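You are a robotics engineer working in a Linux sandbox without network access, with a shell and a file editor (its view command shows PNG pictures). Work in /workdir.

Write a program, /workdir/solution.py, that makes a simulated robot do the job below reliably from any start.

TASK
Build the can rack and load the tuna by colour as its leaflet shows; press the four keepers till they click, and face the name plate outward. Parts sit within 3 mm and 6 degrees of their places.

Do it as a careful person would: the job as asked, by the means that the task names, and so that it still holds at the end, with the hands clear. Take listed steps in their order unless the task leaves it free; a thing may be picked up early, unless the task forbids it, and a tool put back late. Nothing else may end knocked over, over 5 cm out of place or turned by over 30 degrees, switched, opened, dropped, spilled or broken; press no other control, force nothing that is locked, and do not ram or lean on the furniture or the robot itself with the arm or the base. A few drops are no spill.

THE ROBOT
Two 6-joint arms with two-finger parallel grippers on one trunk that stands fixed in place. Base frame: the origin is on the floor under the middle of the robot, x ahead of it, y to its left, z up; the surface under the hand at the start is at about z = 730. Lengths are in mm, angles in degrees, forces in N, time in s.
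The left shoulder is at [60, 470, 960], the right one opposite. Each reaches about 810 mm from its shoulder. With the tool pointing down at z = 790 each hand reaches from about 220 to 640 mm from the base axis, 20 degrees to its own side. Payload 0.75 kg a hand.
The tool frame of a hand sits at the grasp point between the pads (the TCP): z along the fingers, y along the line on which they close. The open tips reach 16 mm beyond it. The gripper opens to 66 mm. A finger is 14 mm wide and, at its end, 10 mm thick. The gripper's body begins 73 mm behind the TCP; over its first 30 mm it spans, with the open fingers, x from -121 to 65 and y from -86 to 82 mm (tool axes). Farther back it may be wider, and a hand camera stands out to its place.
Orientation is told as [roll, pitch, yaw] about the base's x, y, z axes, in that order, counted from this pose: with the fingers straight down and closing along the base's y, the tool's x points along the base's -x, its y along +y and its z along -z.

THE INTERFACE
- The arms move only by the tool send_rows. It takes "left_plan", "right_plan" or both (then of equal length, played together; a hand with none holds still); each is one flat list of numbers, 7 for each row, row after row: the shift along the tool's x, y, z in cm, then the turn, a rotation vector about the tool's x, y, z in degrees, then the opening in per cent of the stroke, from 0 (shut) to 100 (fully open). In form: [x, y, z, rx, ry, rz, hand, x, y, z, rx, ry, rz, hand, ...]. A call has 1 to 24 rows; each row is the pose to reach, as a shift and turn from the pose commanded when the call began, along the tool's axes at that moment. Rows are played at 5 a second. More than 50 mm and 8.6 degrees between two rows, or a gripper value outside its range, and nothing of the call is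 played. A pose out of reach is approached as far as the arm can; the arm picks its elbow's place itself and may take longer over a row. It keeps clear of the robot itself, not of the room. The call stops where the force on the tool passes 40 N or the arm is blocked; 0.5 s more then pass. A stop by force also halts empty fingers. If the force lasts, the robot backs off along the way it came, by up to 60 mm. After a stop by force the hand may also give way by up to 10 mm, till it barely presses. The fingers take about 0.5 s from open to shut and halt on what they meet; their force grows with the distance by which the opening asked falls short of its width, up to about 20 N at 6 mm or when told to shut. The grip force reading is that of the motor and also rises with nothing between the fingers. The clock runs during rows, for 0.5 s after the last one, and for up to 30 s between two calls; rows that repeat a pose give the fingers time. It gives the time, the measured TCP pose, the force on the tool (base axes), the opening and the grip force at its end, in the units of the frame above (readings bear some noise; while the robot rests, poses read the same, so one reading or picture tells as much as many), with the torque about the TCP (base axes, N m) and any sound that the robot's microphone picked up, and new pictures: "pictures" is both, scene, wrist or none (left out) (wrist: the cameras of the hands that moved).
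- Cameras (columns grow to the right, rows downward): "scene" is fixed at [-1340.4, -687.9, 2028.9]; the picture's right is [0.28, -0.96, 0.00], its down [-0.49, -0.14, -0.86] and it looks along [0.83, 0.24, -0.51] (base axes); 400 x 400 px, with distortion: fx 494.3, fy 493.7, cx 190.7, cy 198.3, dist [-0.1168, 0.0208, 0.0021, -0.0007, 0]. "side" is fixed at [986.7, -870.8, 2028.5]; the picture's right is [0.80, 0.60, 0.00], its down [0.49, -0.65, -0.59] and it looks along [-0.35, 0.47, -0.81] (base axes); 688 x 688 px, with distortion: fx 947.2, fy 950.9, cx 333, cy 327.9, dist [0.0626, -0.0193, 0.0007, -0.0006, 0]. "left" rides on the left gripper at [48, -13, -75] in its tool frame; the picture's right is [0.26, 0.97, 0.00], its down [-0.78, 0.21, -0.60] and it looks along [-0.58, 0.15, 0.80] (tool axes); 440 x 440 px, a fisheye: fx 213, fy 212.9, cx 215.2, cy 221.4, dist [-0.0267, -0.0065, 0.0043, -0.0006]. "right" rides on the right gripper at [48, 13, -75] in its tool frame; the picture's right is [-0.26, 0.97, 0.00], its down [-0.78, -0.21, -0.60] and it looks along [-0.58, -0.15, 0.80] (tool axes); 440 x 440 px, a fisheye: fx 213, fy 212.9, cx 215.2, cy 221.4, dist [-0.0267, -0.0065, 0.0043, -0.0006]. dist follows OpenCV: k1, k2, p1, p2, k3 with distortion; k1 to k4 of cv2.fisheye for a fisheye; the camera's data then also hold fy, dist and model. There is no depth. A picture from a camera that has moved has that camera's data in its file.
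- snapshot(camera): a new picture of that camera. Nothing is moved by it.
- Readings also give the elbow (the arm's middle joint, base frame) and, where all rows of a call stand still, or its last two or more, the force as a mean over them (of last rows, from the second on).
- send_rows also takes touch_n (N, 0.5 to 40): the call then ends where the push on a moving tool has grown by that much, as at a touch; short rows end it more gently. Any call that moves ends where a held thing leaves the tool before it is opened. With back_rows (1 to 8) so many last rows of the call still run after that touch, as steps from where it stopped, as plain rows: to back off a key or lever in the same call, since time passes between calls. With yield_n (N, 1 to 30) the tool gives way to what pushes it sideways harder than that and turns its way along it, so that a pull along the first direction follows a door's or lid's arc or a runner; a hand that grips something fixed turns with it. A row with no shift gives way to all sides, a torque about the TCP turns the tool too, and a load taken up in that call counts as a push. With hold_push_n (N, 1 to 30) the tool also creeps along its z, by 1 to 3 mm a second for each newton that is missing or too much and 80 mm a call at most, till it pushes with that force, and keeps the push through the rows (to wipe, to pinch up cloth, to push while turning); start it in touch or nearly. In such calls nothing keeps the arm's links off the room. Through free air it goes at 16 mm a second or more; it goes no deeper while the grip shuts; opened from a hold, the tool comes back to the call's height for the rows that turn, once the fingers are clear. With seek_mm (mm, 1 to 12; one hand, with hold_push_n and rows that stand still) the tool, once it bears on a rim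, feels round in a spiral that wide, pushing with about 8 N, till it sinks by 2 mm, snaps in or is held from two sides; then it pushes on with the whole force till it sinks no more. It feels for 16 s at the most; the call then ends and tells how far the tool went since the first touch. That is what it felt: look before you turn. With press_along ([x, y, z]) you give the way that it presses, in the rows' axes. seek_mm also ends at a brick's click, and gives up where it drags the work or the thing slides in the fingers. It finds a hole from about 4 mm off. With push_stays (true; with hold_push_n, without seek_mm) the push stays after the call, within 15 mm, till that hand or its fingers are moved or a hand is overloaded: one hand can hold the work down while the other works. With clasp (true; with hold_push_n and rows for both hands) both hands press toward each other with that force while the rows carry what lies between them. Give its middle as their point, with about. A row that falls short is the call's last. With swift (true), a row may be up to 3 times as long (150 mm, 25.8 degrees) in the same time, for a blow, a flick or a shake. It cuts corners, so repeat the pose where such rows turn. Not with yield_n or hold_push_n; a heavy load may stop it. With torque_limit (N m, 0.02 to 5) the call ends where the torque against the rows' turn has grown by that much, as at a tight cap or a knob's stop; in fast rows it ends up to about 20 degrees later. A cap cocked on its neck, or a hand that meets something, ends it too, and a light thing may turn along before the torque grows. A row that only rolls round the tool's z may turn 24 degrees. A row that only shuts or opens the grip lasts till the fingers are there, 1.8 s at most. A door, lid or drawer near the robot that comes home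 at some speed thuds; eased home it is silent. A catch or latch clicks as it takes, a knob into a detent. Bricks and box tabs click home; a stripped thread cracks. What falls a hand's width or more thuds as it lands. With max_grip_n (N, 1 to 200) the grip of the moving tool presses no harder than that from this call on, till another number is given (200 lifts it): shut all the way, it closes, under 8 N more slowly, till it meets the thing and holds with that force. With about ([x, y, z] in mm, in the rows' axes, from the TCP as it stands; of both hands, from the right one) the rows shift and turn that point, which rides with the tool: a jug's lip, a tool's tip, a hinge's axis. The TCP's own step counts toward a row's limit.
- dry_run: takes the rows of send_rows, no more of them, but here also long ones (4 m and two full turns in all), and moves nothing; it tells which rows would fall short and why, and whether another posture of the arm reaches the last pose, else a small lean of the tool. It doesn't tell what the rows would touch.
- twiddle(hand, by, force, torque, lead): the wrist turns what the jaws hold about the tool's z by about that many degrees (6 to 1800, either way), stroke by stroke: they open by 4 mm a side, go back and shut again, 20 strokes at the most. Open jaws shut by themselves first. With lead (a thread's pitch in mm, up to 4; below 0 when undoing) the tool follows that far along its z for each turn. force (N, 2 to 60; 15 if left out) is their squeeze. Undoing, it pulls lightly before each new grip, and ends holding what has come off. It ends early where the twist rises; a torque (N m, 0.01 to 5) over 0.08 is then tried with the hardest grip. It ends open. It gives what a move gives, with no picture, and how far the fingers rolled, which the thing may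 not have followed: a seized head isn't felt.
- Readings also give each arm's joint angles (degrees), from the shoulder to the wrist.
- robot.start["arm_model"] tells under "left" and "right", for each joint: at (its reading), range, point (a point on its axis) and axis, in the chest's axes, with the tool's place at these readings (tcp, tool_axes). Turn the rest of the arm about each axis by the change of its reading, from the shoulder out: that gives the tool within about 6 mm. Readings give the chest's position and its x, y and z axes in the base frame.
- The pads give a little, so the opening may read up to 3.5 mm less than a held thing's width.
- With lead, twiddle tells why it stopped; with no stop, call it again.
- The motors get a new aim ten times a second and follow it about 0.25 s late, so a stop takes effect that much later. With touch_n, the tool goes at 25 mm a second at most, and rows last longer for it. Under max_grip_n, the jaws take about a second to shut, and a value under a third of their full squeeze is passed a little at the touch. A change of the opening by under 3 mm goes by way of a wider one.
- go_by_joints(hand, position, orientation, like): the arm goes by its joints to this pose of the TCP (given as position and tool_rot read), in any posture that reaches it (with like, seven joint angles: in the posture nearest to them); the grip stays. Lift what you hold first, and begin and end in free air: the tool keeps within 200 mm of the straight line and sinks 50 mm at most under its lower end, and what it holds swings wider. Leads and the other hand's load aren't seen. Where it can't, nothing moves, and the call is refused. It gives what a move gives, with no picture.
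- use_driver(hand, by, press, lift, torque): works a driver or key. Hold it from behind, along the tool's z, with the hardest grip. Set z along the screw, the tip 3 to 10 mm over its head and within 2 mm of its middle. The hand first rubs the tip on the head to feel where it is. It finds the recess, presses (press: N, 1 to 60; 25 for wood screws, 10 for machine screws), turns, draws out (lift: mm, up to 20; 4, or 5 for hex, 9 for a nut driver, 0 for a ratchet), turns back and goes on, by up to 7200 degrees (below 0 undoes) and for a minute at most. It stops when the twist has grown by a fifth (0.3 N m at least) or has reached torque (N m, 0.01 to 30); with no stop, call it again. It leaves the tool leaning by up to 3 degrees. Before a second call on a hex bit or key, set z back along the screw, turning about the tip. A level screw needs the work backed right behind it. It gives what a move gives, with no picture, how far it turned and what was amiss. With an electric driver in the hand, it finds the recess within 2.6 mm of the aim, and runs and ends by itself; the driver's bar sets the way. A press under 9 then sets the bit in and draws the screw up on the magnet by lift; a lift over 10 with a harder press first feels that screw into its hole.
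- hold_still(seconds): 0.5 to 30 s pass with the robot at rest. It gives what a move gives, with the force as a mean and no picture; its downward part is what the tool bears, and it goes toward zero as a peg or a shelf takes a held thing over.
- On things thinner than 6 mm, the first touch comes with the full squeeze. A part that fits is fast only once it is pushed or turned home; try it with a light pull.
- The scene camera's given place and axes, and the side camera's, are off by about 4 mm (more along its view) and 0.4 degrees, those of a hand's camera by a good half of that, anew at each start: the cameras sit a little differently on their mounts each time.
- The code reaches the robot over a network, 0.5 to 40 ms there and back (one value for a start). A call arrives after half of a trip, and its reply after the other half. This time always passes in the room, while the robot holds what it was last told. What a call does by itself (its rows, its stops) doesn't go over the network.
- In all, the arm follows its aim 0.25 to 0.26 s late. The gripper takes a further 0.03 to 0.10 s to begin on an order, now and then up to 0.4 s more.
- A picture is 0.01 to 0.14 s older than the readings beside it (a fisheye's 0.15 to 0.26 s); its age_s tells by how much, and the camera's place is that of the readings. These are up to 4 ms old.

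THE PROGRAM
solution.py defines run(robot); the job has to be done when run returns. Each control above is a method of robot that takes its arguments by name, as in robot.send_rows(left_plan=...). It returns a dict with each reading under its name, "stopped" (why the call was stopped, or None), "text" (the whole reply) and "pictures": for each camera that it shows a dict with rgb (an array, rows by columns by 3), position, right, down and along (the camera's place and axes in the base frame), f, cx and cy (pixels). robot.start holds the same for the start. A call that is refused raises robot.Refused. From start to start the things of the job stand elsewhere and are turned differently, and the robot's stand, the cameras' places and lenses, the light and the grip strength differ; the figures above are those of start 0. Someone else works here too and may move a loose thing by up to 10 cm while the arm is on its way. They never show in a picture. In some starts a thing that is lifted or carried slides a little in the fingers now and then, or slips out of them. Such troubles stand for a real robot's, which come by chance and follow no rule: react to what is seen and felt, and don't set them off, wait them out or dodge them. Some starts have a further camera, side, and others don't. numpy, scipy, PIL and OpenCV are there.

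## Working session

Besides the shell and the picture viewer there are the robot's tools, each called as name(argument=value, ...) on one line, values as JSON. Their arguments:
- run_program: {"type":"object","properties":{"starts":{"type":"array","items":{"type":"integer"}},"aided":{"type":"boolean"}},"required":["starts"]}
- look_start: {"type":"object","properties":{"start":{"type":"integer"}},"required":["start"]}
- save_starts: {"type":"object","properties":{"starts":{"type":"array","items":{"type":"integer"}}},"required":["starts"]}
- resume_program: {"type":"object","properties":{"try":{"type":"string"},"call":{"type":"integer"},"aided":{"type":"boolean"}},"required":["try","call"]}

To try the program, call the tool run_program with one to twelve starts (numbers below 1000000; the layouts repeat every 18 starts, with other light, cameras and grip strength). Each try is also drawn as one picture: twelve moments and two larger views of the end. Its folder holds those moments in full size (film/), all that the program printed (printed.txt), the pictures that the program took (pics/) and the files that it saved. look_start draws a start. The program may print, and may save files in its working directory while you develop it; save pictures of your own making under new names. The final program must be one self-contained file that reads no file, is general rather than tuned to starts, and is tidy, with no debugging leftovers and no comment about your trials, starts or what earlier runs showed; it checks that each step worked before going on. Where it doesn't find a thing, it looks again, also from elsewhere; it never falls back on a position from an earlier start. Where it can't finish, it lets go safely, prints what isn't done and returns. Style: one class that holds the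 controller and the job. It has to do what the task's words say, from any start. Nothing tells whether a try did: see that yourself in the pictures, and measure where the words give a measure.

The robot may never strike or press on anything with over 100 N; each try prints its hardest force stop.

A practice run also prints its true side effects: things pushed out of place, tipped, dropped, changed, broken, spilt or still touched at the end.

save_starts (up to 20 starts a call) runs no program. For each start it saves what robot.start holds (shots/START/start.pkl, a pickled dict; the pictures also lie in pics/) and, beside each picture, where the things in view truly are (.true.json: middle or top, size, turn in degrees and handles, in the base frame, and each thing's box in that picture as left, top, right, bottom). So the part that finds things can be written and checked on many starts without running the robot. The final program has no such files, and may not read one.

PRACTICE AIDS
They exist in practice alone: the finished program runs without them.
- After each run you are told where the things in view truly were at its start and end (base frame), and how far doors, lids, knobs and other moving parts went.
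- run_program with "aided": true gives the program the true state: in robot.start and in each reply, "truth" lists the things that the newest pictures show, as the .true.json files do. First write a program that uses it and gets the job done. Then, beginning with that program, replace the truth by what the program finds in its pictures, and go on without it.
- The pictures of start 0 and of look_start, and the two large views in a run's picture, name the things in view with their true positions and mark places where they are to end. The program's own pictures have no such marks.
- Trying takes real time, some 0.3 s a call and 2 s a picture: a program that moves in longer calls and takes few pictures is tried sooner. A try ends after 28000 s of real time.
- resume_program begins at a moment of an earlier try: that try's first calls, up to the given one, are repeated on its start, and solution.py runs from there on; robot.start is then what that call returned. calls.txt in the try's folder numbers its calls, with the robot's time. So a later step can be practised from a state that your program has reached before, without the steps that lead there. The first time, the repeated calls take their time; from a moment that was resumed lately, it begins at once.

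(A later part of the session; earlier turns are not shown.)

```bash
cd /workdir; cat src/j4_plan.py src/f_parts.py
```

```text
    # ------------------------------------------------------------ choosing grasps

    def stations(self, arm, part, at, grasps, skews, lenience=0.0):
        """For each grasp, the cheapest way for the arm to hold the part at `at`, or in a pose like it."""
        kind, things, grips = part.kind, self.things(part), np.array([grasp.tool for grasp in grasps])[:, None]
        exact = at @ kind.symmetries @ grips
        outward = unit(np.cross(Z, np.einsum('...ji,...j', exact[..., :3, :3], exact[..., :3, 3] - arm.shoulder)))
        slants = turns(outward[:, :, None] * skews[:, :1] + skews[:, 1:3] @ (X, Z))
        slants[..., :3, 3] = -0.12 * np.abs(skews[:, 1:2]) * Z
        tools = exact[:, :, None] @ pose(PAD) @ slants @ pose(-PAD)
        if setting := skews is kind.setting:
            tools[..., :3, 3] += at[:3, 3] - footing(kind, tools @ np.linalg.inv(grips)[:, None])
        tools[..., 2, 3] += skews[:, 3]
        qs = self.joints(arm, np.stack([tools, tools @ pose(-45 * Z), pose(kind.lift * Z) @ tools], axis=-3))
        costs = strain(qs, lenience + np.array([0, 2, 2])).max(axis=-1)
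        costs += 0.002 * np.abs(qs[..., 0, :] - arm.q).max(axis=-1) + skews[:, 4] + 1 + tools[..., 2, 2]
        costs[(tools[..., 2, 2] > -0.15) | (np.ptp(qs, axis=-2).max(axis=-1) > 40)] = np.inf
        costs += [grasp.cost + twist(kind, grasp.tool, tool) for grasp, tool in zip(grasps, tools)]
        found = []
        for grasp, tool, q, cost in sorted(zip(grasps, tools, qs, costs), key=lambda entry: entry[3].min()):
            best = Record(cost=min([option.cost for option in found], default=np.inf) + 9, grasp=None)
            for k in zip(*np.unravel_index(np.argsort(cost, axis=None)[:600 if setting else 60], cost.shape)):
                if cost[k] + 1.2 >= best.cost:
                    break
                play, space, balls = self.fit_hand(arm, q[k], grasp.width, things)
                spare = play - 0.2 * np.linalg.norm(skews[k[1], :3])
                if space > 0.5 - lenience / 2 and spare > 2:
                    total = cost[k] + 4 / (max(space, 0) + 1) + 6 / spare + max(0, 8 - apart(balls, self.clutter())) / 2
                    if total < best.cost:
                        best = Record(cost=total, arm=arm, part=part, grasp=grasp, symmetry=kind.symmetries[k[0]],
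                                      play=play, tool=inv(at) @ tool[k], drop=skews[k[1], 3])
            found += [best] if best.grasp else []
        return found

    def fit_hand(self, arm, stops, width, things):
        """How much wider than the width the hand can open at these postures; the room left; the hand's balls."""
        balls = self.balls(arm, stops[0], width + 6)
        if (space := room(balls, things, 12)) < -1:
            return 6, space, balls
        for play in np.minimum((22, 15, 10, 6), OPEN - width):
            balls = np.vstack([self.balls(arm, stop, width + play) for stop in (*stops, stops[:2].mean(axis=0))])
            if (space := room(balls, things, 12)) > 3:
                break
        return play, space, balls

    def meeting(self, kind, giver, given, taken, things):
        """The cheapest way to pass a part from the giver's grasp to the other hand's in the air; or None."""
        taker, grips = self.other(giver), kind.symmetries @ taken.tool
        lines = (given.tool - grips)[:, :3] @ (0, 0, -200, 1) * giver.side
        wide = np.linalg.norm(lines, axis=1)
        if wide.max() < 220:
            return None
        level = turns(unit(np.cross(lines, Y)) * np.degrees(np.arccos(unit(lines)[:, 1:2].clip(-1, 1))))
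        ats = turns(np.outer(range(0, 360, 30), Y))[:, None] @ level
        ats[..., :3, 3] = (min(self.where(self.plinth)[0, 3] - 70, 470), 0, 950) - (ats @ grips @ (*PAD, 1))[..., :3]
        costs, qs = np.where(wide < 220, np.inf, (400 - wide) / 150), []
        for arm, tools, grasp in ((giver, ats @ given.tool, given), (taker, ats @ grips, taken)):
            near, far = self.joints(arm, np.array([tools, tools @ pose(-55 * Z)]))
            costs = costs + (strain(near) + strain(far)) / 2 + twist(kind, grasp.tool, tools)
            costs[np.abs(near - far).max(axis=-1) > 35] = np.inf
            qs.append(near)
        costs += 0.002 * np.abs(qs[0] - giver.q).max(axis=-1)
        held = moved(given.tool, np.vstack([hand_balls(round(given.width + play)) for play in (0, 12)]))
        taking = np.vstack([moved(pose(-back * Z), hand_balls(round(taken.width + play)))
                            for back, play in ((0, 0), (0, 16), (20, 16))])
        best = Record(cost=np.inf)
        for n in np.argsort(costs.min(axis=0)):
            k = costs[:, n].argmin(), n
            if costs[k] + 2.4 >= best.cost:
                break
            space = apart(held, moved(grips[n], taking))
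            cost = costs[k] + 2 + 12 / (space + 1) + 3 * max(0, 6 - space) if space > 4 else np.inf
            if cost < best.cost:
                balls = [self.balls(giver, qs[0][k], OPEN), self.balls(taker, qs[1][k], OPEN),
                         moved(ats[k], kind.balls)]
                if room(np.vstack(balls), things) > 20:
                    best = Record(cost=cost, arm=taker, grasp=taken, symmetry=kind.symmetries[n], play=16,
                                  tool=grips[n], at=ats[k])
        return best if best.cost < np.inf else None

    def as_held(self, part):
        return Record(number=-1, tool=inv(part.local), width=part.width, cost=0.0)

    def plan(self, parts, place):
        """A chain of steps that takes one of the parts to the place: the hold, passes, the setting down. Or None."""
        return self.cheapest(parts, self.goal(place), 0.0) or self.cheapest(parts, self.goal(place), 3.0)

    def cheapest(self, parts, goal, lenience):
        part, kind = parts[0], parts[0].kind
        ends = [end for arm in self.arms for end in self.stations(arm, part, goal, kind.grasps, kind.setting, lenience)]
        if part.parent in self.arms:
            starts = [Record(cost=0.0, arm=part.parent, part=part, grasp=self.as_held(part))]
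            for end in self.stations(part.parent, part, goal, [starts[0].grasp], kind.setting, 3.0):
                end.cost += 4 * part.refused - 2
                ends.append(end)
        else:
            stood = [fixture.parent for fixture in self.fixtures]
            starts = []
            for loose, arm in itertools.product(parts, self.arms):
                slants = kind.taking if loose in stood else LOOSE
                starts += self.stations(arm, loose, self.where(loose), kind.grasps, slants, lenience)
            for start in starts:
                tried = start.part.tried.count((start.arm.name, start.grasp.number))
                start.cost += 3 * (tried + start.part.failures + 1 - start.part.share)
        return self.search(part, starts, ends) if starts and ends else None

    def search(self, part, starts, ends):
        """Best-first search for the cheapest chain from a start to an end. A pass is worked out when its turn comes."""
        kind, things, order = part.kind, self.things(), itertools.count()
        endings, reached, queue = {(end.arm.name, id(end.grasp)): end for end in ends}, set(), []

        def enqueue(chain, arm, grasp, pending):
            ending = endings.get((arm.name, id(grasp)), Record(cost=np.inf))
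            hope = min(ending.cost, *(end.cost + PASS * (1 + (end.arm is arm)) for end in ends))
            cost = sum(step.cost for step in chain) + PASS * pending + hope
            heapq.heappush(queue, (cost, next(order), chain, arm, grasp, pending))

        for start in starts:
            enqueue([start], start.arm, start.grasp, False)
        while queue:
            _, _, chain, arm, grasp, pending = heapq.heappop(queue)
            key = arm and (arm.name, id(grasp))
            if key is None:
                return chain
            if key in reached:
                continue
            if pending:
                step = self.meeting(kind, chain[-1].arm, chain[-1].grasp, grasp, things)
                if step:
                    step.cost += grasp.cost + 3 * part.tried.count((arm.name, grasp.number))
                    enqueue([*chain, step], arm, grasp, False)
                continue
            reached.add(key)
            if key in endings:
                whole = [*chain, endings[key]]
                heapq.heappush(queue, (sum(step.cost for step in whole), next(order), whole, None, None, False))
            for taken in kind.grasps:
                enqueue(chain, self.other(arm), taken, True)
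        return None


# ---------------------------------------------------------------- the parts of the kit

MAT = 12.0
LEAFLET = (-185, 250)  # from where to where it stands behind the mat
GROOVE, SLOT = 12.0, 12.0  # depths
PANEL = (57.5, 13, 33.6)  # the name's field: half its width, its lower and its upper edge
LOW, HIGH = 42.0, 87.0  # a side's steps
HALF_TURNS = [np.eye(4), pose(yaw=180)]


def skews(outward=0, rate=0.0, others=(0,), drops=(0,)):
    """Ways to depart from a pose. Rows: degrees away from the shoulder, about the tool's x and z; mm higher; cost."""
    signed = sorted({*others, *np.negative(others)})
    slants = [(a, 0, 0) for a in range(2, outward + 1, 2)] + [(0, b, c) for b in signed for c in signed]
    return np.array([(*slant, drop, rate * np.linalg.norm(slant) + 0.7 * drop) for slant in slants for drop in drops])


LOOSE = skews(16, 0.3, (0, 6, 12, 20, 28, 36))  # a part that lies free turns to fit the fingers


def new_kind(name, shape, rests, **facts):
    """A sort of part. `rests` are its ways to lie, as a turn and its origin's height; the first is on its stand."""
    kind = Record(
        name=name, shape=shape, tracked=shape, rests=[pose(Z * height, turn(by)) for by, height in rests],
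        count=1, stand=None, symmetries=[np.eye(4)], rolls=False, weight=0.15, centre=np.zeros(3), grasps=[],
        least=60,  # pixels of edge that a picture has to show
        match=0.45, sure=0.55,  # the merit of a fit where the part is expected, and anywhere
        paint=0.6, doubt=(2.0, 1.5),  # the share in its colour; how unsure its height and tilt are at first
        label=None, colours={}, twins=[np.eye(4)],  # colours with the way that they face; poses with the same outline
        lift=32.0,  # the height at which it clears its stand and its place
        entry=12.0, push=2.0,  # how deep it sinks into its place, and how hard it is pushed
        long=None, ends=0 * X,  # the corner of its foot that goes in first; its ends
        taking=skews(16, 0.6), setting=skews())  # how far aslant it may be taken off its stand and set into its place
    vars(kind).update(facts)
    kind.symmetries = np.array(kind.symmetries)
    rim = np.unique(np.vstack([shape.corners, shape.edges[::5, 0]]).round(), axis=0)
    kind.balls = np.column_stack([rim, np.zeros(len(rim))])[distinct(rim, 9, 90)]
    return kind


def add_grasps(kind, points, closing, approach, leans, width, short=0.0, dip=0.0, cost=0.0):
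    """Grips on the points, or so far short of them, leaning about the closing axis, as far as the hand fits.

    The hand is sent `dip` deeper than that, so that the tips touch the ground beside a thin part.
    """
    for point, lean, flip in itertools.product(points, leans, (1, -1)):
        along = turn(closing * lean) @ approach
        axes = np.array([np.cross(flip * closing, along), flip * closing, along]).T
        tool = pose(point - axes @ (PAD + short * Z), axes)
        if room(moved(tool, hand_balls(width + 3)), [(kind.shape, np.eye(4))]) > 0:
            kind.grasps.append(Record(number=len(kind.grasps), tool=tool, width=width, dip=dip, cost=cost))


def rolls(step):
    return [pose(axes=turn(Y * roll)) @ pose(yaw=yaw) for roll in range(0, 360, step) for yaw in (0, 180)]


def plinth_shape(grooves=()):
    """Origin in the middle of its top; x points away from the name slot."""
    shape = add_block(new_shape('red'), (-94, -128, -20), (94, 128, 0))
    add_outline(shape, -94, 94, -128, 128, 1)
    add_outline(shape, -87.3, -82.2, -60.5, 60.5, -1)
    for y in grooves:
        add_outline(shape, -74.35, 82.35, y - 7.5, y + 7.5, -1)
    return shape


def plinth_kind():
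    """The grooves help to find it. Close by they look like a held side's shadow, so it is tracked without them."""
    return new_kind('plinth', plinth_shape((-112, 112)), [(0 * Z, 20)], tracked=plinth_shape(), doubt=(0.5, 0.15),
                    least=160, match=0.28, paint=0.3, twins=HALF_TURNS)


def mat_kind():
    shape, rim = add_block(new_shape('green'), (-168, -408, -MAT), (168, 408, 0)), new_shape('')
    add_outline(shape, -168, 168, -408, 408, 1, 8)
    for side in (-1, 1):
        add_block(rim, (168 * side - 4, -412, -MAT), (168 * side + 4, 412, 0))
        add_block(rim, (-172, 408 * side - 4, -MAT), (172, 408 * side + 4, 0))
    return new_kind('mat', shape, [], rim=rim, spots=np.mgrid[-150:151:15, -390:391:15, :1].reshape(3, -1).T)


def furniture():
    """The table, and the robot's own platform with the bases of its arms."""
    shape = add_block(new_shape(''), (150, -900, TABLE - 60), (1200, 900, TABLE))
    for y in (-470, 470):
        add_block(shape, (-40, y - 85, 840), (145, y + 85, 1010))
    return add_block(shape, (-240, -612, 768), (187, 612, 852))


def surroundings():
    """The pale table round the mat, and the leaflet that leans back behind it, in the mat's frame."""
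    shape = new_shape('white')
    for x0, y0, x1, y1 in ((-400, -700, 500, -408), (-400, -408, -168, 408), (168, -408, 500, 408)):
        add_block(shape, (x0, y0, -MAT - 1), (x1, y1, -MAT))
    profile = ((200, -MAT), (355, 260), (400, 260), (400, -MAT))
    return add_solid(shape, [(x, y, z) for x, z in profile for y in LEAFLET])


def side_kind():
    """Origin in the middle of its foot; x points to the high step."""
    shape, profile = new_shape('white'), [(-78, 0)]
    for hole, top in ((-39, LOW), (39, HIGH)):
        add_block(shape, (hole - 39, -6, 0), (hole + 39, 6, top - 12))
        for a, b in ((-39, -29.5), (-18.5, 18.5), (29.5, 39)):
            add_block(shape, (hole + a, -6, top - 12), (hole + b, 6, top))
        add_circle(shape, np.array([hole, 0, top]), Z, 2.8, 12, 'hole')
        notch = ((-6.65, 0), (-5.5, 3), (-5.5, 12), (5.5, 12), (5.5, 3), (6.65, 0))
        profile += [(hole - 39, top), *((hole + n + x, top - z) for n in (-24, 24) for x, z in notch), (hole + 39, top)]
    points = np.array([(x, 0, z) for x, z in profile + [(78, 0)]], float)
    normals = unit(np.cross(np.roll(points, -1, 0) - points, Y))
    for a, b, before, normal in zip(points, np.roll(points, -1, 0), np.roll(normals, 1, 0), normals):
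        for face in (-Y, Y):
            add_line(shape, a + 6 * face, b + 6 * face, normal, face)
        if np.cross(before, normal)[1] > 0.7:
            add_line(shape, a - 6 * Y, a + 6 * Y, before, normal)
    kind = new_kind('side', shape, [(0 * Z, 4), (X * 90, 6), (X * -90, 6)], count=2, weight=0.8,
                    centre=np.array([13.6, 0, 36]), long=78 * X, ends=78 * X, push=4.0, entry=GROOVE,
                    taking=skews(16, 2.5), stand=add_block(new_shape(''), (-52, -20, -4), (52, 20, 13)))
    add_grasps(kind, [(x, 0, z) for x, z in ((-63, 20), (-39, 30), (-12, 27), (14, 42), (14, 60), (39, 70), (62, 58))],
               Y, -Z, range(-75, 76, 15), 12)
    for face in (Y, -Y):
        add_grasps(kind, [(-39, 0, LOW / 2)], Z, face, range(-45, 46, 15), LOW, 5.0)
    return kind


def rod_kind():
    shape = new_shape('black')
    add_drum(shape, -120, 120, 5)
    for y in range(-100, 101, 50):
        add_drum(shape, y - 3.5, y + 3.5, 8.7)
        add_tube(shape, y - 3.5, y + 3.5, 8.7, 4)
        for end in (-Y, Y):
            add_circle(shape, y * Y + 3.5 * end, end, 8.7, 24, 'rim')
    stand = add_block(new_shape(''), (-25, -110, -17), (25, 110, -12))
    for y in (-75, 75):
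        add_block(stand, (-21, y - 6, -12), (21, y + 6, 0))
    kind = new_kind('rod', shape, [(0 * Z, 17), (0 * Z, 8.7)], count=4, weight=0.6, ends=112 * Y, push=0.5, stand=stand,
                    setting=skews(drops=(0, 5)), rolls=True, symmetries=rolls(5))
    add_grasps(kind, [25 * Y], X, -Z, range(-60, 61, 20), 10)
    add_grasps(kind, [75 * Y], X, -Z, (-30, 0, 30), 10, cost=4.0)
    add_grasps(kind, [30 * Y], X, -Z, (-39, -34), 10, 4.0, cost=3.0)
    return kind


def keeper_kind():
    """Origin under the middle of its bar, where it bears on the side."""
    shape = new_shape('dark')
    add_box(shape, (-34, -6, 0), (34, 6, 11))
    add_box(shape, (-11, 6.2, -12), (11, 9.2, 11))
    add_box(shape, (-11, -9.2, -12), (11, -6.2, 11))
    drop_seams(shape)
    kind = new_kind('keeper', shape, [(0 * Z, 12), (X * 90, 9.2), (X * 180, 11)], count=4, symmetries=HALF_TURNS,
                    doubt=(4.0, 6.0), paint=0.65, match=0.36, push=3.0)
    add_grasps(kind, [3 * Z], Y, -Z, range(0, 76, 15), 18.4)
    add_grasps(kind, [5 * Z], Y, -Z, (0, 20, 40), 18.4, 3.0, cost=0.5)
    add_grasps(kind, [(4, 0, 4)], Y, -Z, (45, 53, 61), 18.4, 4.0, cost=1.5)
    add_grasps(kind, [(8, 0, 5.5)], Y, -Z, (61, 69), 18.4, 3.5, cost=2.5)
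    add_grasps(kind, [(11, 0, 7)], Y, -Z, (60, 65), 18.4, 4.0, cost=4.5)
    add_grasps(kind, [-6 * Z], Y, Z, range(0, 61, 15), 18.4)
    add_grasps(kind, [(25, 0, 5.5)], Y, -Z, range(-15, 106, 15), 12, 2.5)
    add_grasps(kind, [(25, 0, 4)], Y, Z, range(-60, 16, 15), 12, 4.0)
    add_grasps(kind, [(25, 0, 5.5)], Z, -X, range(-90, 91, 15), 11, 3.0)
    add_grasps(kind, [(0, 7.7, -7)], X, Z, range(-135, 136, 15), 22, cost=1.0)
    add_grasps(kind, [(0, 7.7, -7.5)], X, Z, range(-135, 136, 15), 22, 3.0, cost=1.5)
    tips = [pose(11 * Z, turn(by) @ DOWN) @ pose(yaw=yaw) @ pose((-PAD[0], 0, -TIP)) for yaw in (0, 90)
            for by in itertools.product((-30, -15, 0, 15, 30), (0, 15, 30), [0])]
    kind.presses = [Record(number=-1, tool=tool, width=0, cost=0.0) for tool in tips]
    return kind


def plate_kind():
    """Origin in the middle of its foot; the name faces along -x."""
    shape = new_shape('white')
    add_box(shape, (-1.5, -60, 0), (1.5, 60, 36))
    half, low, high = PANEL
    panel = np.array([(-1.5, -half, low), (-1.5, -half, high), (-1.5, half, high), (-1.5, half, low)])
    for a, b in zip(panel, np.roll(panel, -1, axis=0)):
        add_line(shape, a, b, -X, -X, unit(np.cross(X, b - a)))
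    label = np.array([[(1.5 * face, y, z), face * X] for face in (-1, 1)
                      for y in (-53, -50, -47, -44, 44, 47, 50, 53) for z in range(17, 30, 2)])
    kind = new_kind('plate', shape, [(0 * Z, 4), (Y * 90, 1.5), (Y * -90, 1.5)], centre=18 * Z,
                    label=label, colours={'navy': -X, 'white': X}, twins=HALF_TURNS, paint=0.3,
                    long=60 * Y, ends=60 * Y, entry=SLOT, setting=skews(drops=(0, 5)),
                    stand=add_block(new_shape(''), (-14, -35, -4), (14, 35, 10)))
    add_grasps(kind, [(0, y, 26) for y in (-48, -25, 0, 25, 48)], X, -Z, range(-75, 76, 15), 3)
    for side in (-1, 1):
        add_grasps(kind, [(0, 54.5 * side, 30.5)], X, -Z, side * np.array([-33, -37, -41, -45]), 3, cost=1.5)
    for face in (X, -X):
        add_grasps(kind, [(0, y, 18) for y in (-30, 30)], Z, face, range(-30, 31, 15), 36, 9.0, 2.5)
    return kind


def can_kind():
    shape = new_shape('colour')
    add_drum(shape, -16.5, 16.5, 32.5)
    add_tube(shape, -11.5, 11.5, 31.8, 8)
    for end in (-Y, Y):
        add_circle(shape, 11.5 * end, end, 31.8, 64, 'band')
    label = np.array([[31.8 * out + y * Y, out] for out in (turn(Y * a) @ X for a in range(0, 360, 6))
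                      for y in (-9, -3, 3, 9)])
    kind = new_kind('can', shape, [(0 * Z, 36.7), (0 * Z, 32.5), (X * 90, 16.5)], count=8,
                    colours=dict.fromkeys(HUES, 0 * X), sure=0.75, setting=skews(18, 0.45, drops=(0, 3, 6)),
                    label=label, weight=1.0, lift=45.0, entry=22.0, push=0.5, rolls=True,
                    symmetries=rolls(15), stand=add_block(new_shape(''), (-36, -31, -37), (36, 31, -22)))
    add_grasps(kind, [11 * Z, 17 * Z, 23 * Z], Y, -Z, [0], 33)
    add_grasps(kind, [27 * Z], Y, -Z, [0], 33, cost=2.0)
    add_grasps(kind, [(0, 10, 18)], X, -Y, range(-30, 31, 15), 59.5, cost=15.0)
    return kind


def leaflet():
    """The places to fill, step by step, in the plinth's frame."""
    places = [('side', None, (4, y, -GROOVE)) for y in (-112, 112)]
    steps = ((43, HIGH - GROOVE), (-35, LOW - GROOVE))
    places += [('rod', None, (x + notch, 0, z - 7)) for x, z in steps for notch in (24, -24)]
    places += [('keeper', None, (x, y, z)) for x, z in steps for y in (112, -112)]
    places += [('plate', None, (-84.3, 0, -SLOT))]
    for (x, z), colours in zip(steps, (('blue', 'yellow'), ('red', 'green'))):
        places += [('can', colours[y < 0], (x, y, z - 7 + 28.8)) for y in (25, 75, -25, -75)]
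    places = [Record(number=number, name=name, colour=colour, local=pose(at), base=None, part=None, unlatched=False)
              for number, (name, colour, at) in enumerate(places)]
    for place in places:
        if place.name == 'keeper':
            place.base = places[int(place.local[1, 3] > 0)]
    return places


def twist(kind, grip, tools):
    """What it costs that the weight of a part, gripped so, turns it between the fingers at these tool poses."""
    torque = np.cross(apply(inv(grip), kind.centre) - PAD, tools[..., 2, :3])
    return kind.weight * np.abs(torque[..., 1]) / 25 + np.linalg.norm(torque, axis=-1) / 50


def unrolled(kind, at, like):
    """The pose `at`, for a round part rolled about its axis to be most like the other."""
    return at @ pose(axes=turn(Y * turn_vector(inv(at) @ like)[1])) if kind.rolls else at


def footing(kind, at):
    """Where the origin of a part at this pose comes to lie once let go: a tilted can rights itself on its foot."""
    return at[..., :3, 3] + kind.rolls * kind.entry * at[..., 2:3, 1] * at[..., :3, 1]


def squared(held, grip):
    """A part's pose in the tool's frame once the shutting fingers have centred it and laid its faces to theirs."""
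    closing, point = held[:3, :3] @ grip[:3, 1], apply(held @ grip, PAD)
    flat = pose(point * (1, 0, 1), turn(np.degrees(np.cross(closing, Y))))
    return flat @ pose(-point) @ held


def seating(kind, attempt, end=1, drop=0.0):
    """Steps from over a place into it, in its frame. A long foot goes in by one corner and slides home.

    The corners take turns, beginning with this end. `drop` is how far the frame lies above the place.
    """
    aside = 0.8 * (attempt > 1) * turn(Z * 137 * attempt) @ X
    if kind.long is None:
        return [pose(aside + (kind.entry + 4) * Z), pose(aside)]
    corner = kind.long * end * (-1) ** attempt
    along = unit(corner)
    tilt = turn(np.cross(Z, along) * np.degrees(4 / np.linalg.norm(corner)))
    stages = ((-3, 4, tilt), (-3, -4, tilt), (2, -4.5, tilt), (1.5, -5.5, None), (0, drop - kind.entry, None))
    return [pose(corner + aside + slide * along + (kind.entry - drop + height) * Z, axes) @ pose(-corner)
            for slide, height, axes in stages]


def misfit(kind, at):
    """The shift and the turn by which a part at this pose, in its place's frame, is off."""
    nearest = max(at @ kind.symmetries, key=np.trace)
    return at[:3, 3], turn_vector(unrolled(kind, nearest, np.eye(4)))
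```

```bash
cd /workdir; cat dev/state.py; cat dev/t.py; ls runs/026_start1875 | head -30; grep -n -v "^ *$" runs/026_start1875/log.txt | tail -90 | cut -c1-190
```

```text
exec(open('/workdir/dev/tools.py').read()); exec(open('/workdir/dev/cand.py').read())
def getstate(run,n,fresh=True):
    run=glob.glob('/workdir/runs/'+run+'*')[0]; job=Job.__new__(Job); vars(job).update(pickle.load(open(run+'/state%02d.pkl'%n,'rb'))[0]); job.robot=None
    if fresh:
        job.kinds={k.name:k for k in (plinth_kind(),side_kind(),rod_kind(),can_kind(),keeper_kind(),plate_kind())}
        for p in job.parts: p.kind=job.kinds.get(p.kind.name,p.kind); p.shape=getattr(p.kind,"tracked",p.shape)
    return job
def name(p): return '%s%d'%(p.kind.name,p.slot.start//6)
def step(s): return '%s%s%s c%.1f p%s sk%.0f'%(s.arm.name[0].upper(),apply(s.grasp.tool,PAD).round().astype(int),s.grasp.tool[:3,2].round(1),s.cost,str(getattr(s,'play',''))+(' sp%.1f'%s.space if hasattr(s,'space') else ''),np.linalg.norm(turn_vector(inv(s.symmetry@s.grasp.tool)@s.tool)) if hasattr(s,'symmetry') else 0)
def getview(run,job,n):
    run=glob.glob('/workdir/runs/'+run+'*')[0]
    if run not in _OBS: _OBS[run]=pickle.load(open(run+'/obs.pkl','rb'))
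    d=_OBS[run][1][n]; files=sorted(f for f in glob.glob(run+'/p/*.png') if not os.path.basename(f).startswith('000'))
    for a,b in zip(job.arms,pickle.loads(d.job).arms): vars(a).update(vars(b))
    rgb=cv2.imread(files[n-1])[...,::-1].astype(np.float32)*d.balance
    return Record(rgb=rgb.astype(np.float32),focal=d.focal,centre=d.centre,dist=d.dist,free=np.unpackbits(d.free)[:440*440].reshape(440,440)>0,kept={},arm=job.arms[d.name=='right'])
_OBS={}
_gs=getstate
def getstate(run,n,fresh=True):
    job=_gs(run,n,fresh)
    for f in job.fixtures:
        if fresh and abs(np.ptp(f.shape.corners[:,1])-220)<1: f.shape=job.kinds['rod'].stand
    return job


# ---- dev tail
import pickle, time, traceback, os
ONLY = None
STATE = None
DROP = {}
SLIPS = None
CAP = 800
#CONFIG
T0 = time.time()
class Tap:
    def __init__(s, robot):
        s.r, s.start, s.Refused, s.rec, s.t, s.truth, s.pics = robot, robot.start, robot.Refused, [], 0, {}, 0
    def __getattr__(s, name):
        def call(**k):
            if len(s.rec) > CAP: raise RuntimeError('cap')
            reply = getattr(s.r, name)(**k)
            s.rec.append((name, k, {a: ({c: {e: f for e, f in d.items() if e != 'rgb'} for c, d in b.items()} if a == 'pictures' and b else b) for a, b in reply.items()}))
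            s.t = reply.get('time', s.t); s.last = reply if 'time' in reply else getattr(s, 'last', None)
            if name == 'snapshot': s.pics += 1; s.truth = reply.get('truth') or []
            extra = [l for l in reply.get('text', '').split('\n') if any(w in l.lower() for w in ('sound', 'click', 'thud', 'heard', 'short', 'reach'))]
            if reply.get('stopped') or extra: log('!! %s %s %s' % (name, reply.get('stopped'), extra))
            return reply
        return call
LOG = Record(f=None, depth=0, job=None, hook=None)
def log(text):
    r = LOG.job.robot
    LOG.f.write('%3d p%-3d %4.0fs %s%s\n' % (len(r.rec), r.pics, r.t, ' ' * LOG.depth, text)); LOG.f.flush()
def v(a, n=1): return '(' + ' '.join('%.*f' % (n, x) for x in np.ravel(a)) + ')'
def tag(x):
    if isinstance(x, Record):
        if hasattr(x, 'grasp'): return '%s[%s]%s c%.1f play%s' % (x.arm.name[0].upper(), v(apply(x.grasp.tool, PAD), 0), v(x.grasp.tool[:3, 2]), x.cost, getattr(x, 'play', ''))
        if hasattr(x, 'kind'): return '%s%d' % (x.kind.name, x.slot.start // 6)
        if hasattr(x, 'shoulder'): return x.name[0].upper()
        if hasattr(x, 'number'): return '#%d%s' % (x.number, x.name)
        if hasattr(x, 'rgb'): return 'view'
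        return getattr(x, 'name', 'rec')
    if isinstance(x, list): return '[' + ', '.join(map(tag, x[:4])) + ']' if x and not isinstance(x[0], (np.ndarray, tuple)) else '[%d]' % len(x)
    if isinstance(x, np.ndarray): return v(x[:3, 3] if x.shape == (4, 4) else x, 0)
    if isinstance(x, float): return '%.1f' % x
    return '' if callable(x) else str(x)
WORDS = {'side': 'stepped side', 'rod': 'collared rod', 'can': 'tuna', 'plate': 'name plate', 'plinth': 'plinth'}
def state(job, part):
    at = job.where(part); out = 'share %.2f' % part.share
    if part.parent in job.arms: out += ' held ' + v(gap(inv(part.local), part.grip0)) if hasattr(part, 'grip0') else ''
    place = getattr(job, 'current', None)
    if place is not None and job.plinth:
        rel = inv(job.goal(place)) @ at
        if np.linalg.norm(rel[:3, 3]) < 60: out += ' vs place ' + ''.join(map(v, misfit(part.kind, rel)))
    truth = job.robot.truth or []; mid = apply(at, part.shape.middle)
    same = [t for t in truth if WORDS.get(part.kind.name, '?') in t['name'] and 'centre' in t]; pl = [t for t in truth if 'plinth' in t['name']]
    if same:
        t = min(same, key=lambda t: np.linalg.norm(mid - t['centre'])); err = mid - t['centre']
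        if pl: err = err - (apply(job.where(job.plinth), (0, 0, -10)) - pl[0]['centre'])
        out += ' err%s %s tilt %s' % ('P' if pl else '', v(err), t.get('tilt'))
    return out
def wrap_method(name, after=None, before=False):
    f = getattr(Job, name)
    def g(self, *a, **k):
        if before: log('%s %s' % (name, ' '.join(map(tag, a)))); LOG.depth += 1
        t0 = time.process_time(); out = f(self, *a, **k)
        if before: LOG.depth -= 1
        text = after(self, out, *a) if after else ''
        if text is not None: log('%s%s -> %s %s%s' % (name, '' if before else ' ' + ' '.join(map(tag, a[:2])), tag(out), text, ' [%.0fs cpu]' % (time.process_time() - t0) if time.process_time() - t0 > 8 else ''))
        if LOG.hook: LOG.hook(self, name, out, a)
        return out
    setattr(Job, name, g)
def after_grab(job, out, part, step):
    if out: part.grip0 = inv(part.local)
    return 'width %.1f' % step.arm.width
def force(job, arm): return 'F' + v(job.robot.last[arm.name + '_wrist_force'], 0)
_fill = Job.fill
def fill(job, place):
    if ONLY is not None and place.number not in ONLY: return True
    job.current = place
    if not place.part:
        pickle.dump(({k: x for k, x in vars(job).items() if k != 'robot'}, len(job.robot.rec)), open('state%02d.pkl' % place.number, 'wb'))
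    return _fill(job, place)
Job.fill = fill
for n in ('fill', 'put', 'hand_over', 'pick', 'inspect', 'look_over', 'press', 'set_down', 'review', 'find_plinth', 'finish'):
    if hasattr(Job, n): wrap_method(n, lambda *a: None, True)
wrap_method('grab', after_grab)
wrap_method('plan'); wrap_method('lose'); wrap_method('forget')
wrap_method('discover', lambda j, o, *a: ' '.join('%s%s%.2f' % (p.colour or '', v(j.where(p)[:3, 3], 0), p.share) for p in o) if o else None)
wrap_method('check', lambda j, o, arm, part, *a: state(j, part) + ''.join(' MISS' + tag(m) for m in a if m.misses))
wrap_method('seat', lambda j, o, arm, tools, *a: 'left ' + v(apply(j.where(arm), PAD) - apply(tools[-1], PAD)) + force(j, arm) + ' push %.0f' % a[0])
wrap_method('judge', lambda j, o, arm, part, place: 'OK' if place.part else 'REJECTED')
for n in ('travel', 'glide'): wrap_method(n, lambda j, o, *a: None if o else '')
wrap_method('synchronise', lambda j, o, arm: None if arm.in_step else 'NOT IN STEP')
OBS, VIEWS, CUR = [], {}, Record(part=None)
_fit, _match, _picture = fit_shape, Job.match, Job.picture
def fit_shape(view, shape, at, cov, others=()):
    f = _fit(view, shape, at, cov, others)
    if CUR.part: OBS.append(Record(pic=LOG.job.robot.pics, call=len(LOG.job.robot.rec), tag=tag(CUR.part), shape=shape, at=at, cov=cov, others=[(s, a.astype(np.float32)) for s, a in others], fit=Record(**vars(f))))
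    return f
def match(s, view, part):
    CUR.part = part; o = _match(s, view, part); CUR.part = None; return o
def picture(s, arm):
    v = _picture(s, arm)
    VIEWS[s.robot.pics] = Record(focal=v.focal, centre=v.centre, dist=v.dist, free=np.packbits(v.free), balance=arm.balance, camera=s.camera(arm), name=arm.name, parts=[(tag(p), p.shape, s.where(p)) for p in s.parts],
        job=pickle.dumps(Record(arms=[Record(q=a.q, local=a.local, offsets=a.offsets, mount=a.mount, width=a.width) for a in s.arms])))
    return v
Job.match, Job.picture = match, picture
_put = Job.put
def put(s, part, place, step):
    by = DROP.pop(place.number, None)
    if by is not None:
        arm = part.parent; s.travel(arm, shifted(s.where(arm), np.array(by, float))); log('TEST DROP'); s.set_grip(arm, OPEN); s.set_grip(arm, 0)
        return False
    return _put(s, part, place, step)
Job.put = put
_drive = Job.drive
def drive(s, arm, path, pushes=None):
    place = getattr(s, 'current', None)
    if SLIPS and arm.load and pushes is None and place is not None and SLIPS.get(place.number) is not None:
        for k, q in enumerate(path):
            at = s.hand_at(arm, q) @ arm.load.local
            if arm.load.home is not None and np.linalg.norm(at[:3, 3] - (s.where(s.mat) @ arm.load.home)[:3, 3]) > 20:
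                SLIPS[place.number] -= 1
                if SLIPS[place.number] <= 0 or np.linalg.norm(at[:3, 3] - s.goal(place)[:3, 3]) < 36:
                    SLIPS[place.number] = None; _drive(s, arm, path[:k + 1]); log('TEST SLIP at %s rel plinth' % v((inv(s.where(s.plinth)) @ at)[:3, 3], 0))
                    if arm.load: s.set_grip(arm, arm.load.width + 10); s.set_grip(arm, 0)
                    return False
    return _drive(s, arm, path, pushes)
Job.drive = drive
def run(robot):
    if SLIPS:
        rng = np.random.default_rng(int(abs(robot.start['left_position'][0] * 977 + robot.start['right_position'][1] * 131)))
        for k in list(SLIPS): SLIPS[k] = int(rng.integers(1, 22)) if rng.random() < SLIPS[k] else None
    LOG.f = open('log.txt', 'w'); tap = Tap(robot)
    if STATE:
        job = Job.__new__(Job); vars(job).update(pickle.load(open(STATE, 'rb'))[0]); job.robot = tap
    else: job = Job(tap)
    LOG.job = job
    try:
        if STATE: Job.survey = lambda s: True
        job.work(); job.finish()
    except Exception:
        log(traceback.format_exc())
    finally:
        pickle.dump((robot.start, tap.rec), open('rec.pkl', 'wb')); pickle.dump((OBS, VIEWS), open('obs.pkl', 'wb'))
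        if job.plinth: pickle.dump([(tag(p), p.colour, p.place and p.place.number, job.where(p)) for p in job.parts], open('end.pkl', 'wb'))
    print('done', sum(p.part is not None for p in job.places), len(tap.rec), 'cpu %.0f wall %.0f' % (time.process_time(), time.time() - T0))
calls.txt
end.pkl
film
film.png
log.txt
obs.pkl
p
pics
printed.txt
rec.pkl
solution.py
state00.pkl
state01.pkl
state02.pkl
state03.pkl
state04.pkl
state05.pkl
151:198 p81   506s  look_over (260, -290) 25 -40 [rod] lying
152:200 p82   514s  look_over (260, -470) 25 -40 [rod] lying
153:202 p83   520s  look_over (-100, 0) 10 0 [rod] lying
154:204 p84   529s  look_over (100, 0) 10 0 [rod] lying
155:207 p85   541s   discover view rod -> [rod26] (567 5 779)0.61
156:207 p85   541s  plan [rod26] #5rod -> None  [10s cpu]
157:207 p85   541s  inspect rod26
158:209 p86   556s   forget rod26 -> None 
159:209 p86   556s   discover view rod -> [rod27] (568 6 779)0.55
160:209 p86   556s  plan [rod27] #5rod -> None  [9s cpu]
161:209 p86   556s  inspect rod27
162:211 p87   569s   forget rod27 -> None 
163:213 p88   575s   forget rod27 -> None 
164:213 p88   575s   discover view rod -> [rod28] (566 5 779)0.61
165:213 p88   575s  plan [rod28] #5rod -> None  [11s cpu]
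166:213 p88   575s  inspect rod28
167:215 p89   593s   forget rod28 -> None 
168:217 p90   600s   forget rod28 -> None 
169:217 p90   600s   discover view rod -> [rod29] (567 5 779)0.56
170:217 p90   600s  look_over (-100, -240) 10 0 [rod] lying
171:219 p91   605s  look_over (100, -240) 10 0 [rod] lying
172:221 p92   610s  look_over (-100, -460) 10 0 [rod] lying
173:223 p93   615s  look_over (100, -460) 10 0 [rod] lying
174:225 p94   620s  look_over (-100, 240) 10 0 [rod] lying
175:227 p95   626s  look_over (100, 240) 10 0 [rod] lying
176:229 p96   630s  look_over (-100, 440) 10 0 [rod] lying
177:231 p97   634s  look_over (100, 440) 10 0 [rod] lying
178:233 p98   639s  look_over (260, -290) 10 0 [rod] lying
179:235 p99   645s  look_over (260, -470) 10 0 [rod] lying
180:237 p100  650s  look_over (-100, 0) 30 40 [rod] lying
181:239 p101  658s  look_over (100, 0) 30 40 [rod] lying
182:242 p102  668s  look_over (-100, -240) 30 40 [rod] lying
183:244 p103  673s  look_over (100, -240) 30 40 [rod] lying
184:246 p104  678s  look_over (-100, -460) 30 40 [rod] lying
185:248 p105  683s  look_over (100, -460) 30 40 [rod] lying
186:250 p106  688s  look_over (-100, 240) 30 40 [rod] lying
187:252 p107  693s  look_over (100, 240) 30 40 [rod] lying
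188:254 p108  698s  look_over (-100, 440) 30 40 [rod] lying
189:256 p109  703s  look_over (100, 440) 30 40 [rod] lying
190:258 p110  711s  look_over (260, -290) 30 40 [rod] lying
191:260 p111  716s  look_over (260, -470) 30 40 [rod] lying
192:262 p112  722s  look_over (-100, 0) 25 -40 [rod] tumbled
193:264 p113  728s  look_over (100, 0) 25 -40 [rod] tumbled
194:266 p114  734s  look_over (-100, -240) 25 -40 [rod] tumbled
195:268 p115  742s  look_over (100, -240) 25 -40 [rod] tumbled
196:270 p116  746s  look_over (-100, -460) 25 -40 [rod] tumbled
197:272 p117  752s  look_over (100, -460) 25 -40 [rod] tumbled
198:274 p118  758s  look_over (-100, 240) 25 -40 [rod] tumbled
199:276 p119  767s  look_over (100, 240) 25 -40 [rod] tumbled
200:278 p120  774s  look_over (-100, 440) 25 -40 [rod] tumbled
201:280 p121  780s  look_over (100, 440) 25 -40 [rod] tumbled
202:282 p122  784s  look_over (260, -290) 25 -40 [rod] tumbled
203:284 p123  789s  look_over (260, -470) 25 -40 [rod] tumbled
204:286 p124  794s  look_over (-100, 0) 10 0 [rod] tumbled
205:288 p125  804s  look_over (100, 0) 10 0 [rod] tumbled
206:291 p126  820s  look_over (-100, -240) 10 0 [rod] tumbled
207:293 p127  825s  look_over (100, -240) 10 0 [rod] tumbled
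208:295 p128  832s  look_over (-100, -460) 10 0 [rod] tumbled
209:297 p129  838s  look_over (100, -460) 10 0 [rod] tumbled
210:299 p130  842s  look_over (-100, 240) 10 0 [rod] tumbled
211:301 p131  851s  look_over (100, 240) 10 0 [rod] tumbled
212:303 p132  857s  look_over (-100, 440) 10 0 [rod] tumbled
213:305 p133  862s  look_over (100, 440) 10 0 [rod] tumbled
214:307 p134  867s  look_over (260, -290) 10 0 [rod] tumbled
215:309 p135  871s  look_over (260, -470) 10 0 [rod] tumbled
216:311 p136  876s  look_over (-100, 0) 30 40 [rod] tumbled
217:313 p137  884s  look_over (100, 0) 30 40 [rod] tumbled
218:316 p138  898s  look_over (-100, -240) 30 40 [rod] tumbled
219:318 p139  906s  look_over (100, -240) 30 40 [rod] tumbled
220:320 p140  914s   discover view rod -> [rod30] (534 -433 824)0.89
221:320 p140  914s  plan [rod30] #5rod -> [R[(0 25 0)](0.0 -0.6 -0.8) c1.7 play22.0, L[(0 25 0)](0.0 -0.3 -0.9) c3.3 play16, L[(0 25 0)](0.0 -0.3 -0.9) c8.4 play6.0] 
222:320 p140  914s  pick R[(0 25 0)](0.0 -0.6 -0.8) c1.7 play22.0
223:322 p141  929s   check R rod30 -> False share 0.89 errP (46.5 -435.3 -5.3) tilt 23
224:323 p141  932s   grab rod30 R[(0 25 0)](0.0 -0.6 -0.8) c1.7 play22.0 -> False width 31.8
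225:323 p141  932s  inspect rod30
226:325 p142  934s   forget rod30 -> None 
227:327 p143  940s   forget rod30 -> None 
228:329 p144  945s   forget rod30 -> None 
229:331 p145  950s   forget rod30 -> None 
230:333 p146  955s   forget rod30 -> None 
231:333 p146  955s   forget rod30 -> None 
232:333 p146  955s  look_over (-100, -460) 30 40 [rod] tumbled
233:335 p147  960s  look_over (100, -460) 30 40 [rod] tumbled
234:337 p148  965s  look_over (-100, 240) 30 40 [rod] tumbled
235:339 p149  970s  look_over (100, 240) 30 40 [rod] tumbled
236:341 p150  975s  look_over (-100, 440) 30 40 [rod] tumbled
237:343 p151  983s  look_over (100, 440) 30 40 [rod] tumbled
238:345 p152  989s  look_over (260, -290) 30 40 [rod] tumbled
239:347 p153  993s  look_over (260, -470) 30 40 [rod] tumbled
240:349 p154  998s finish 
```

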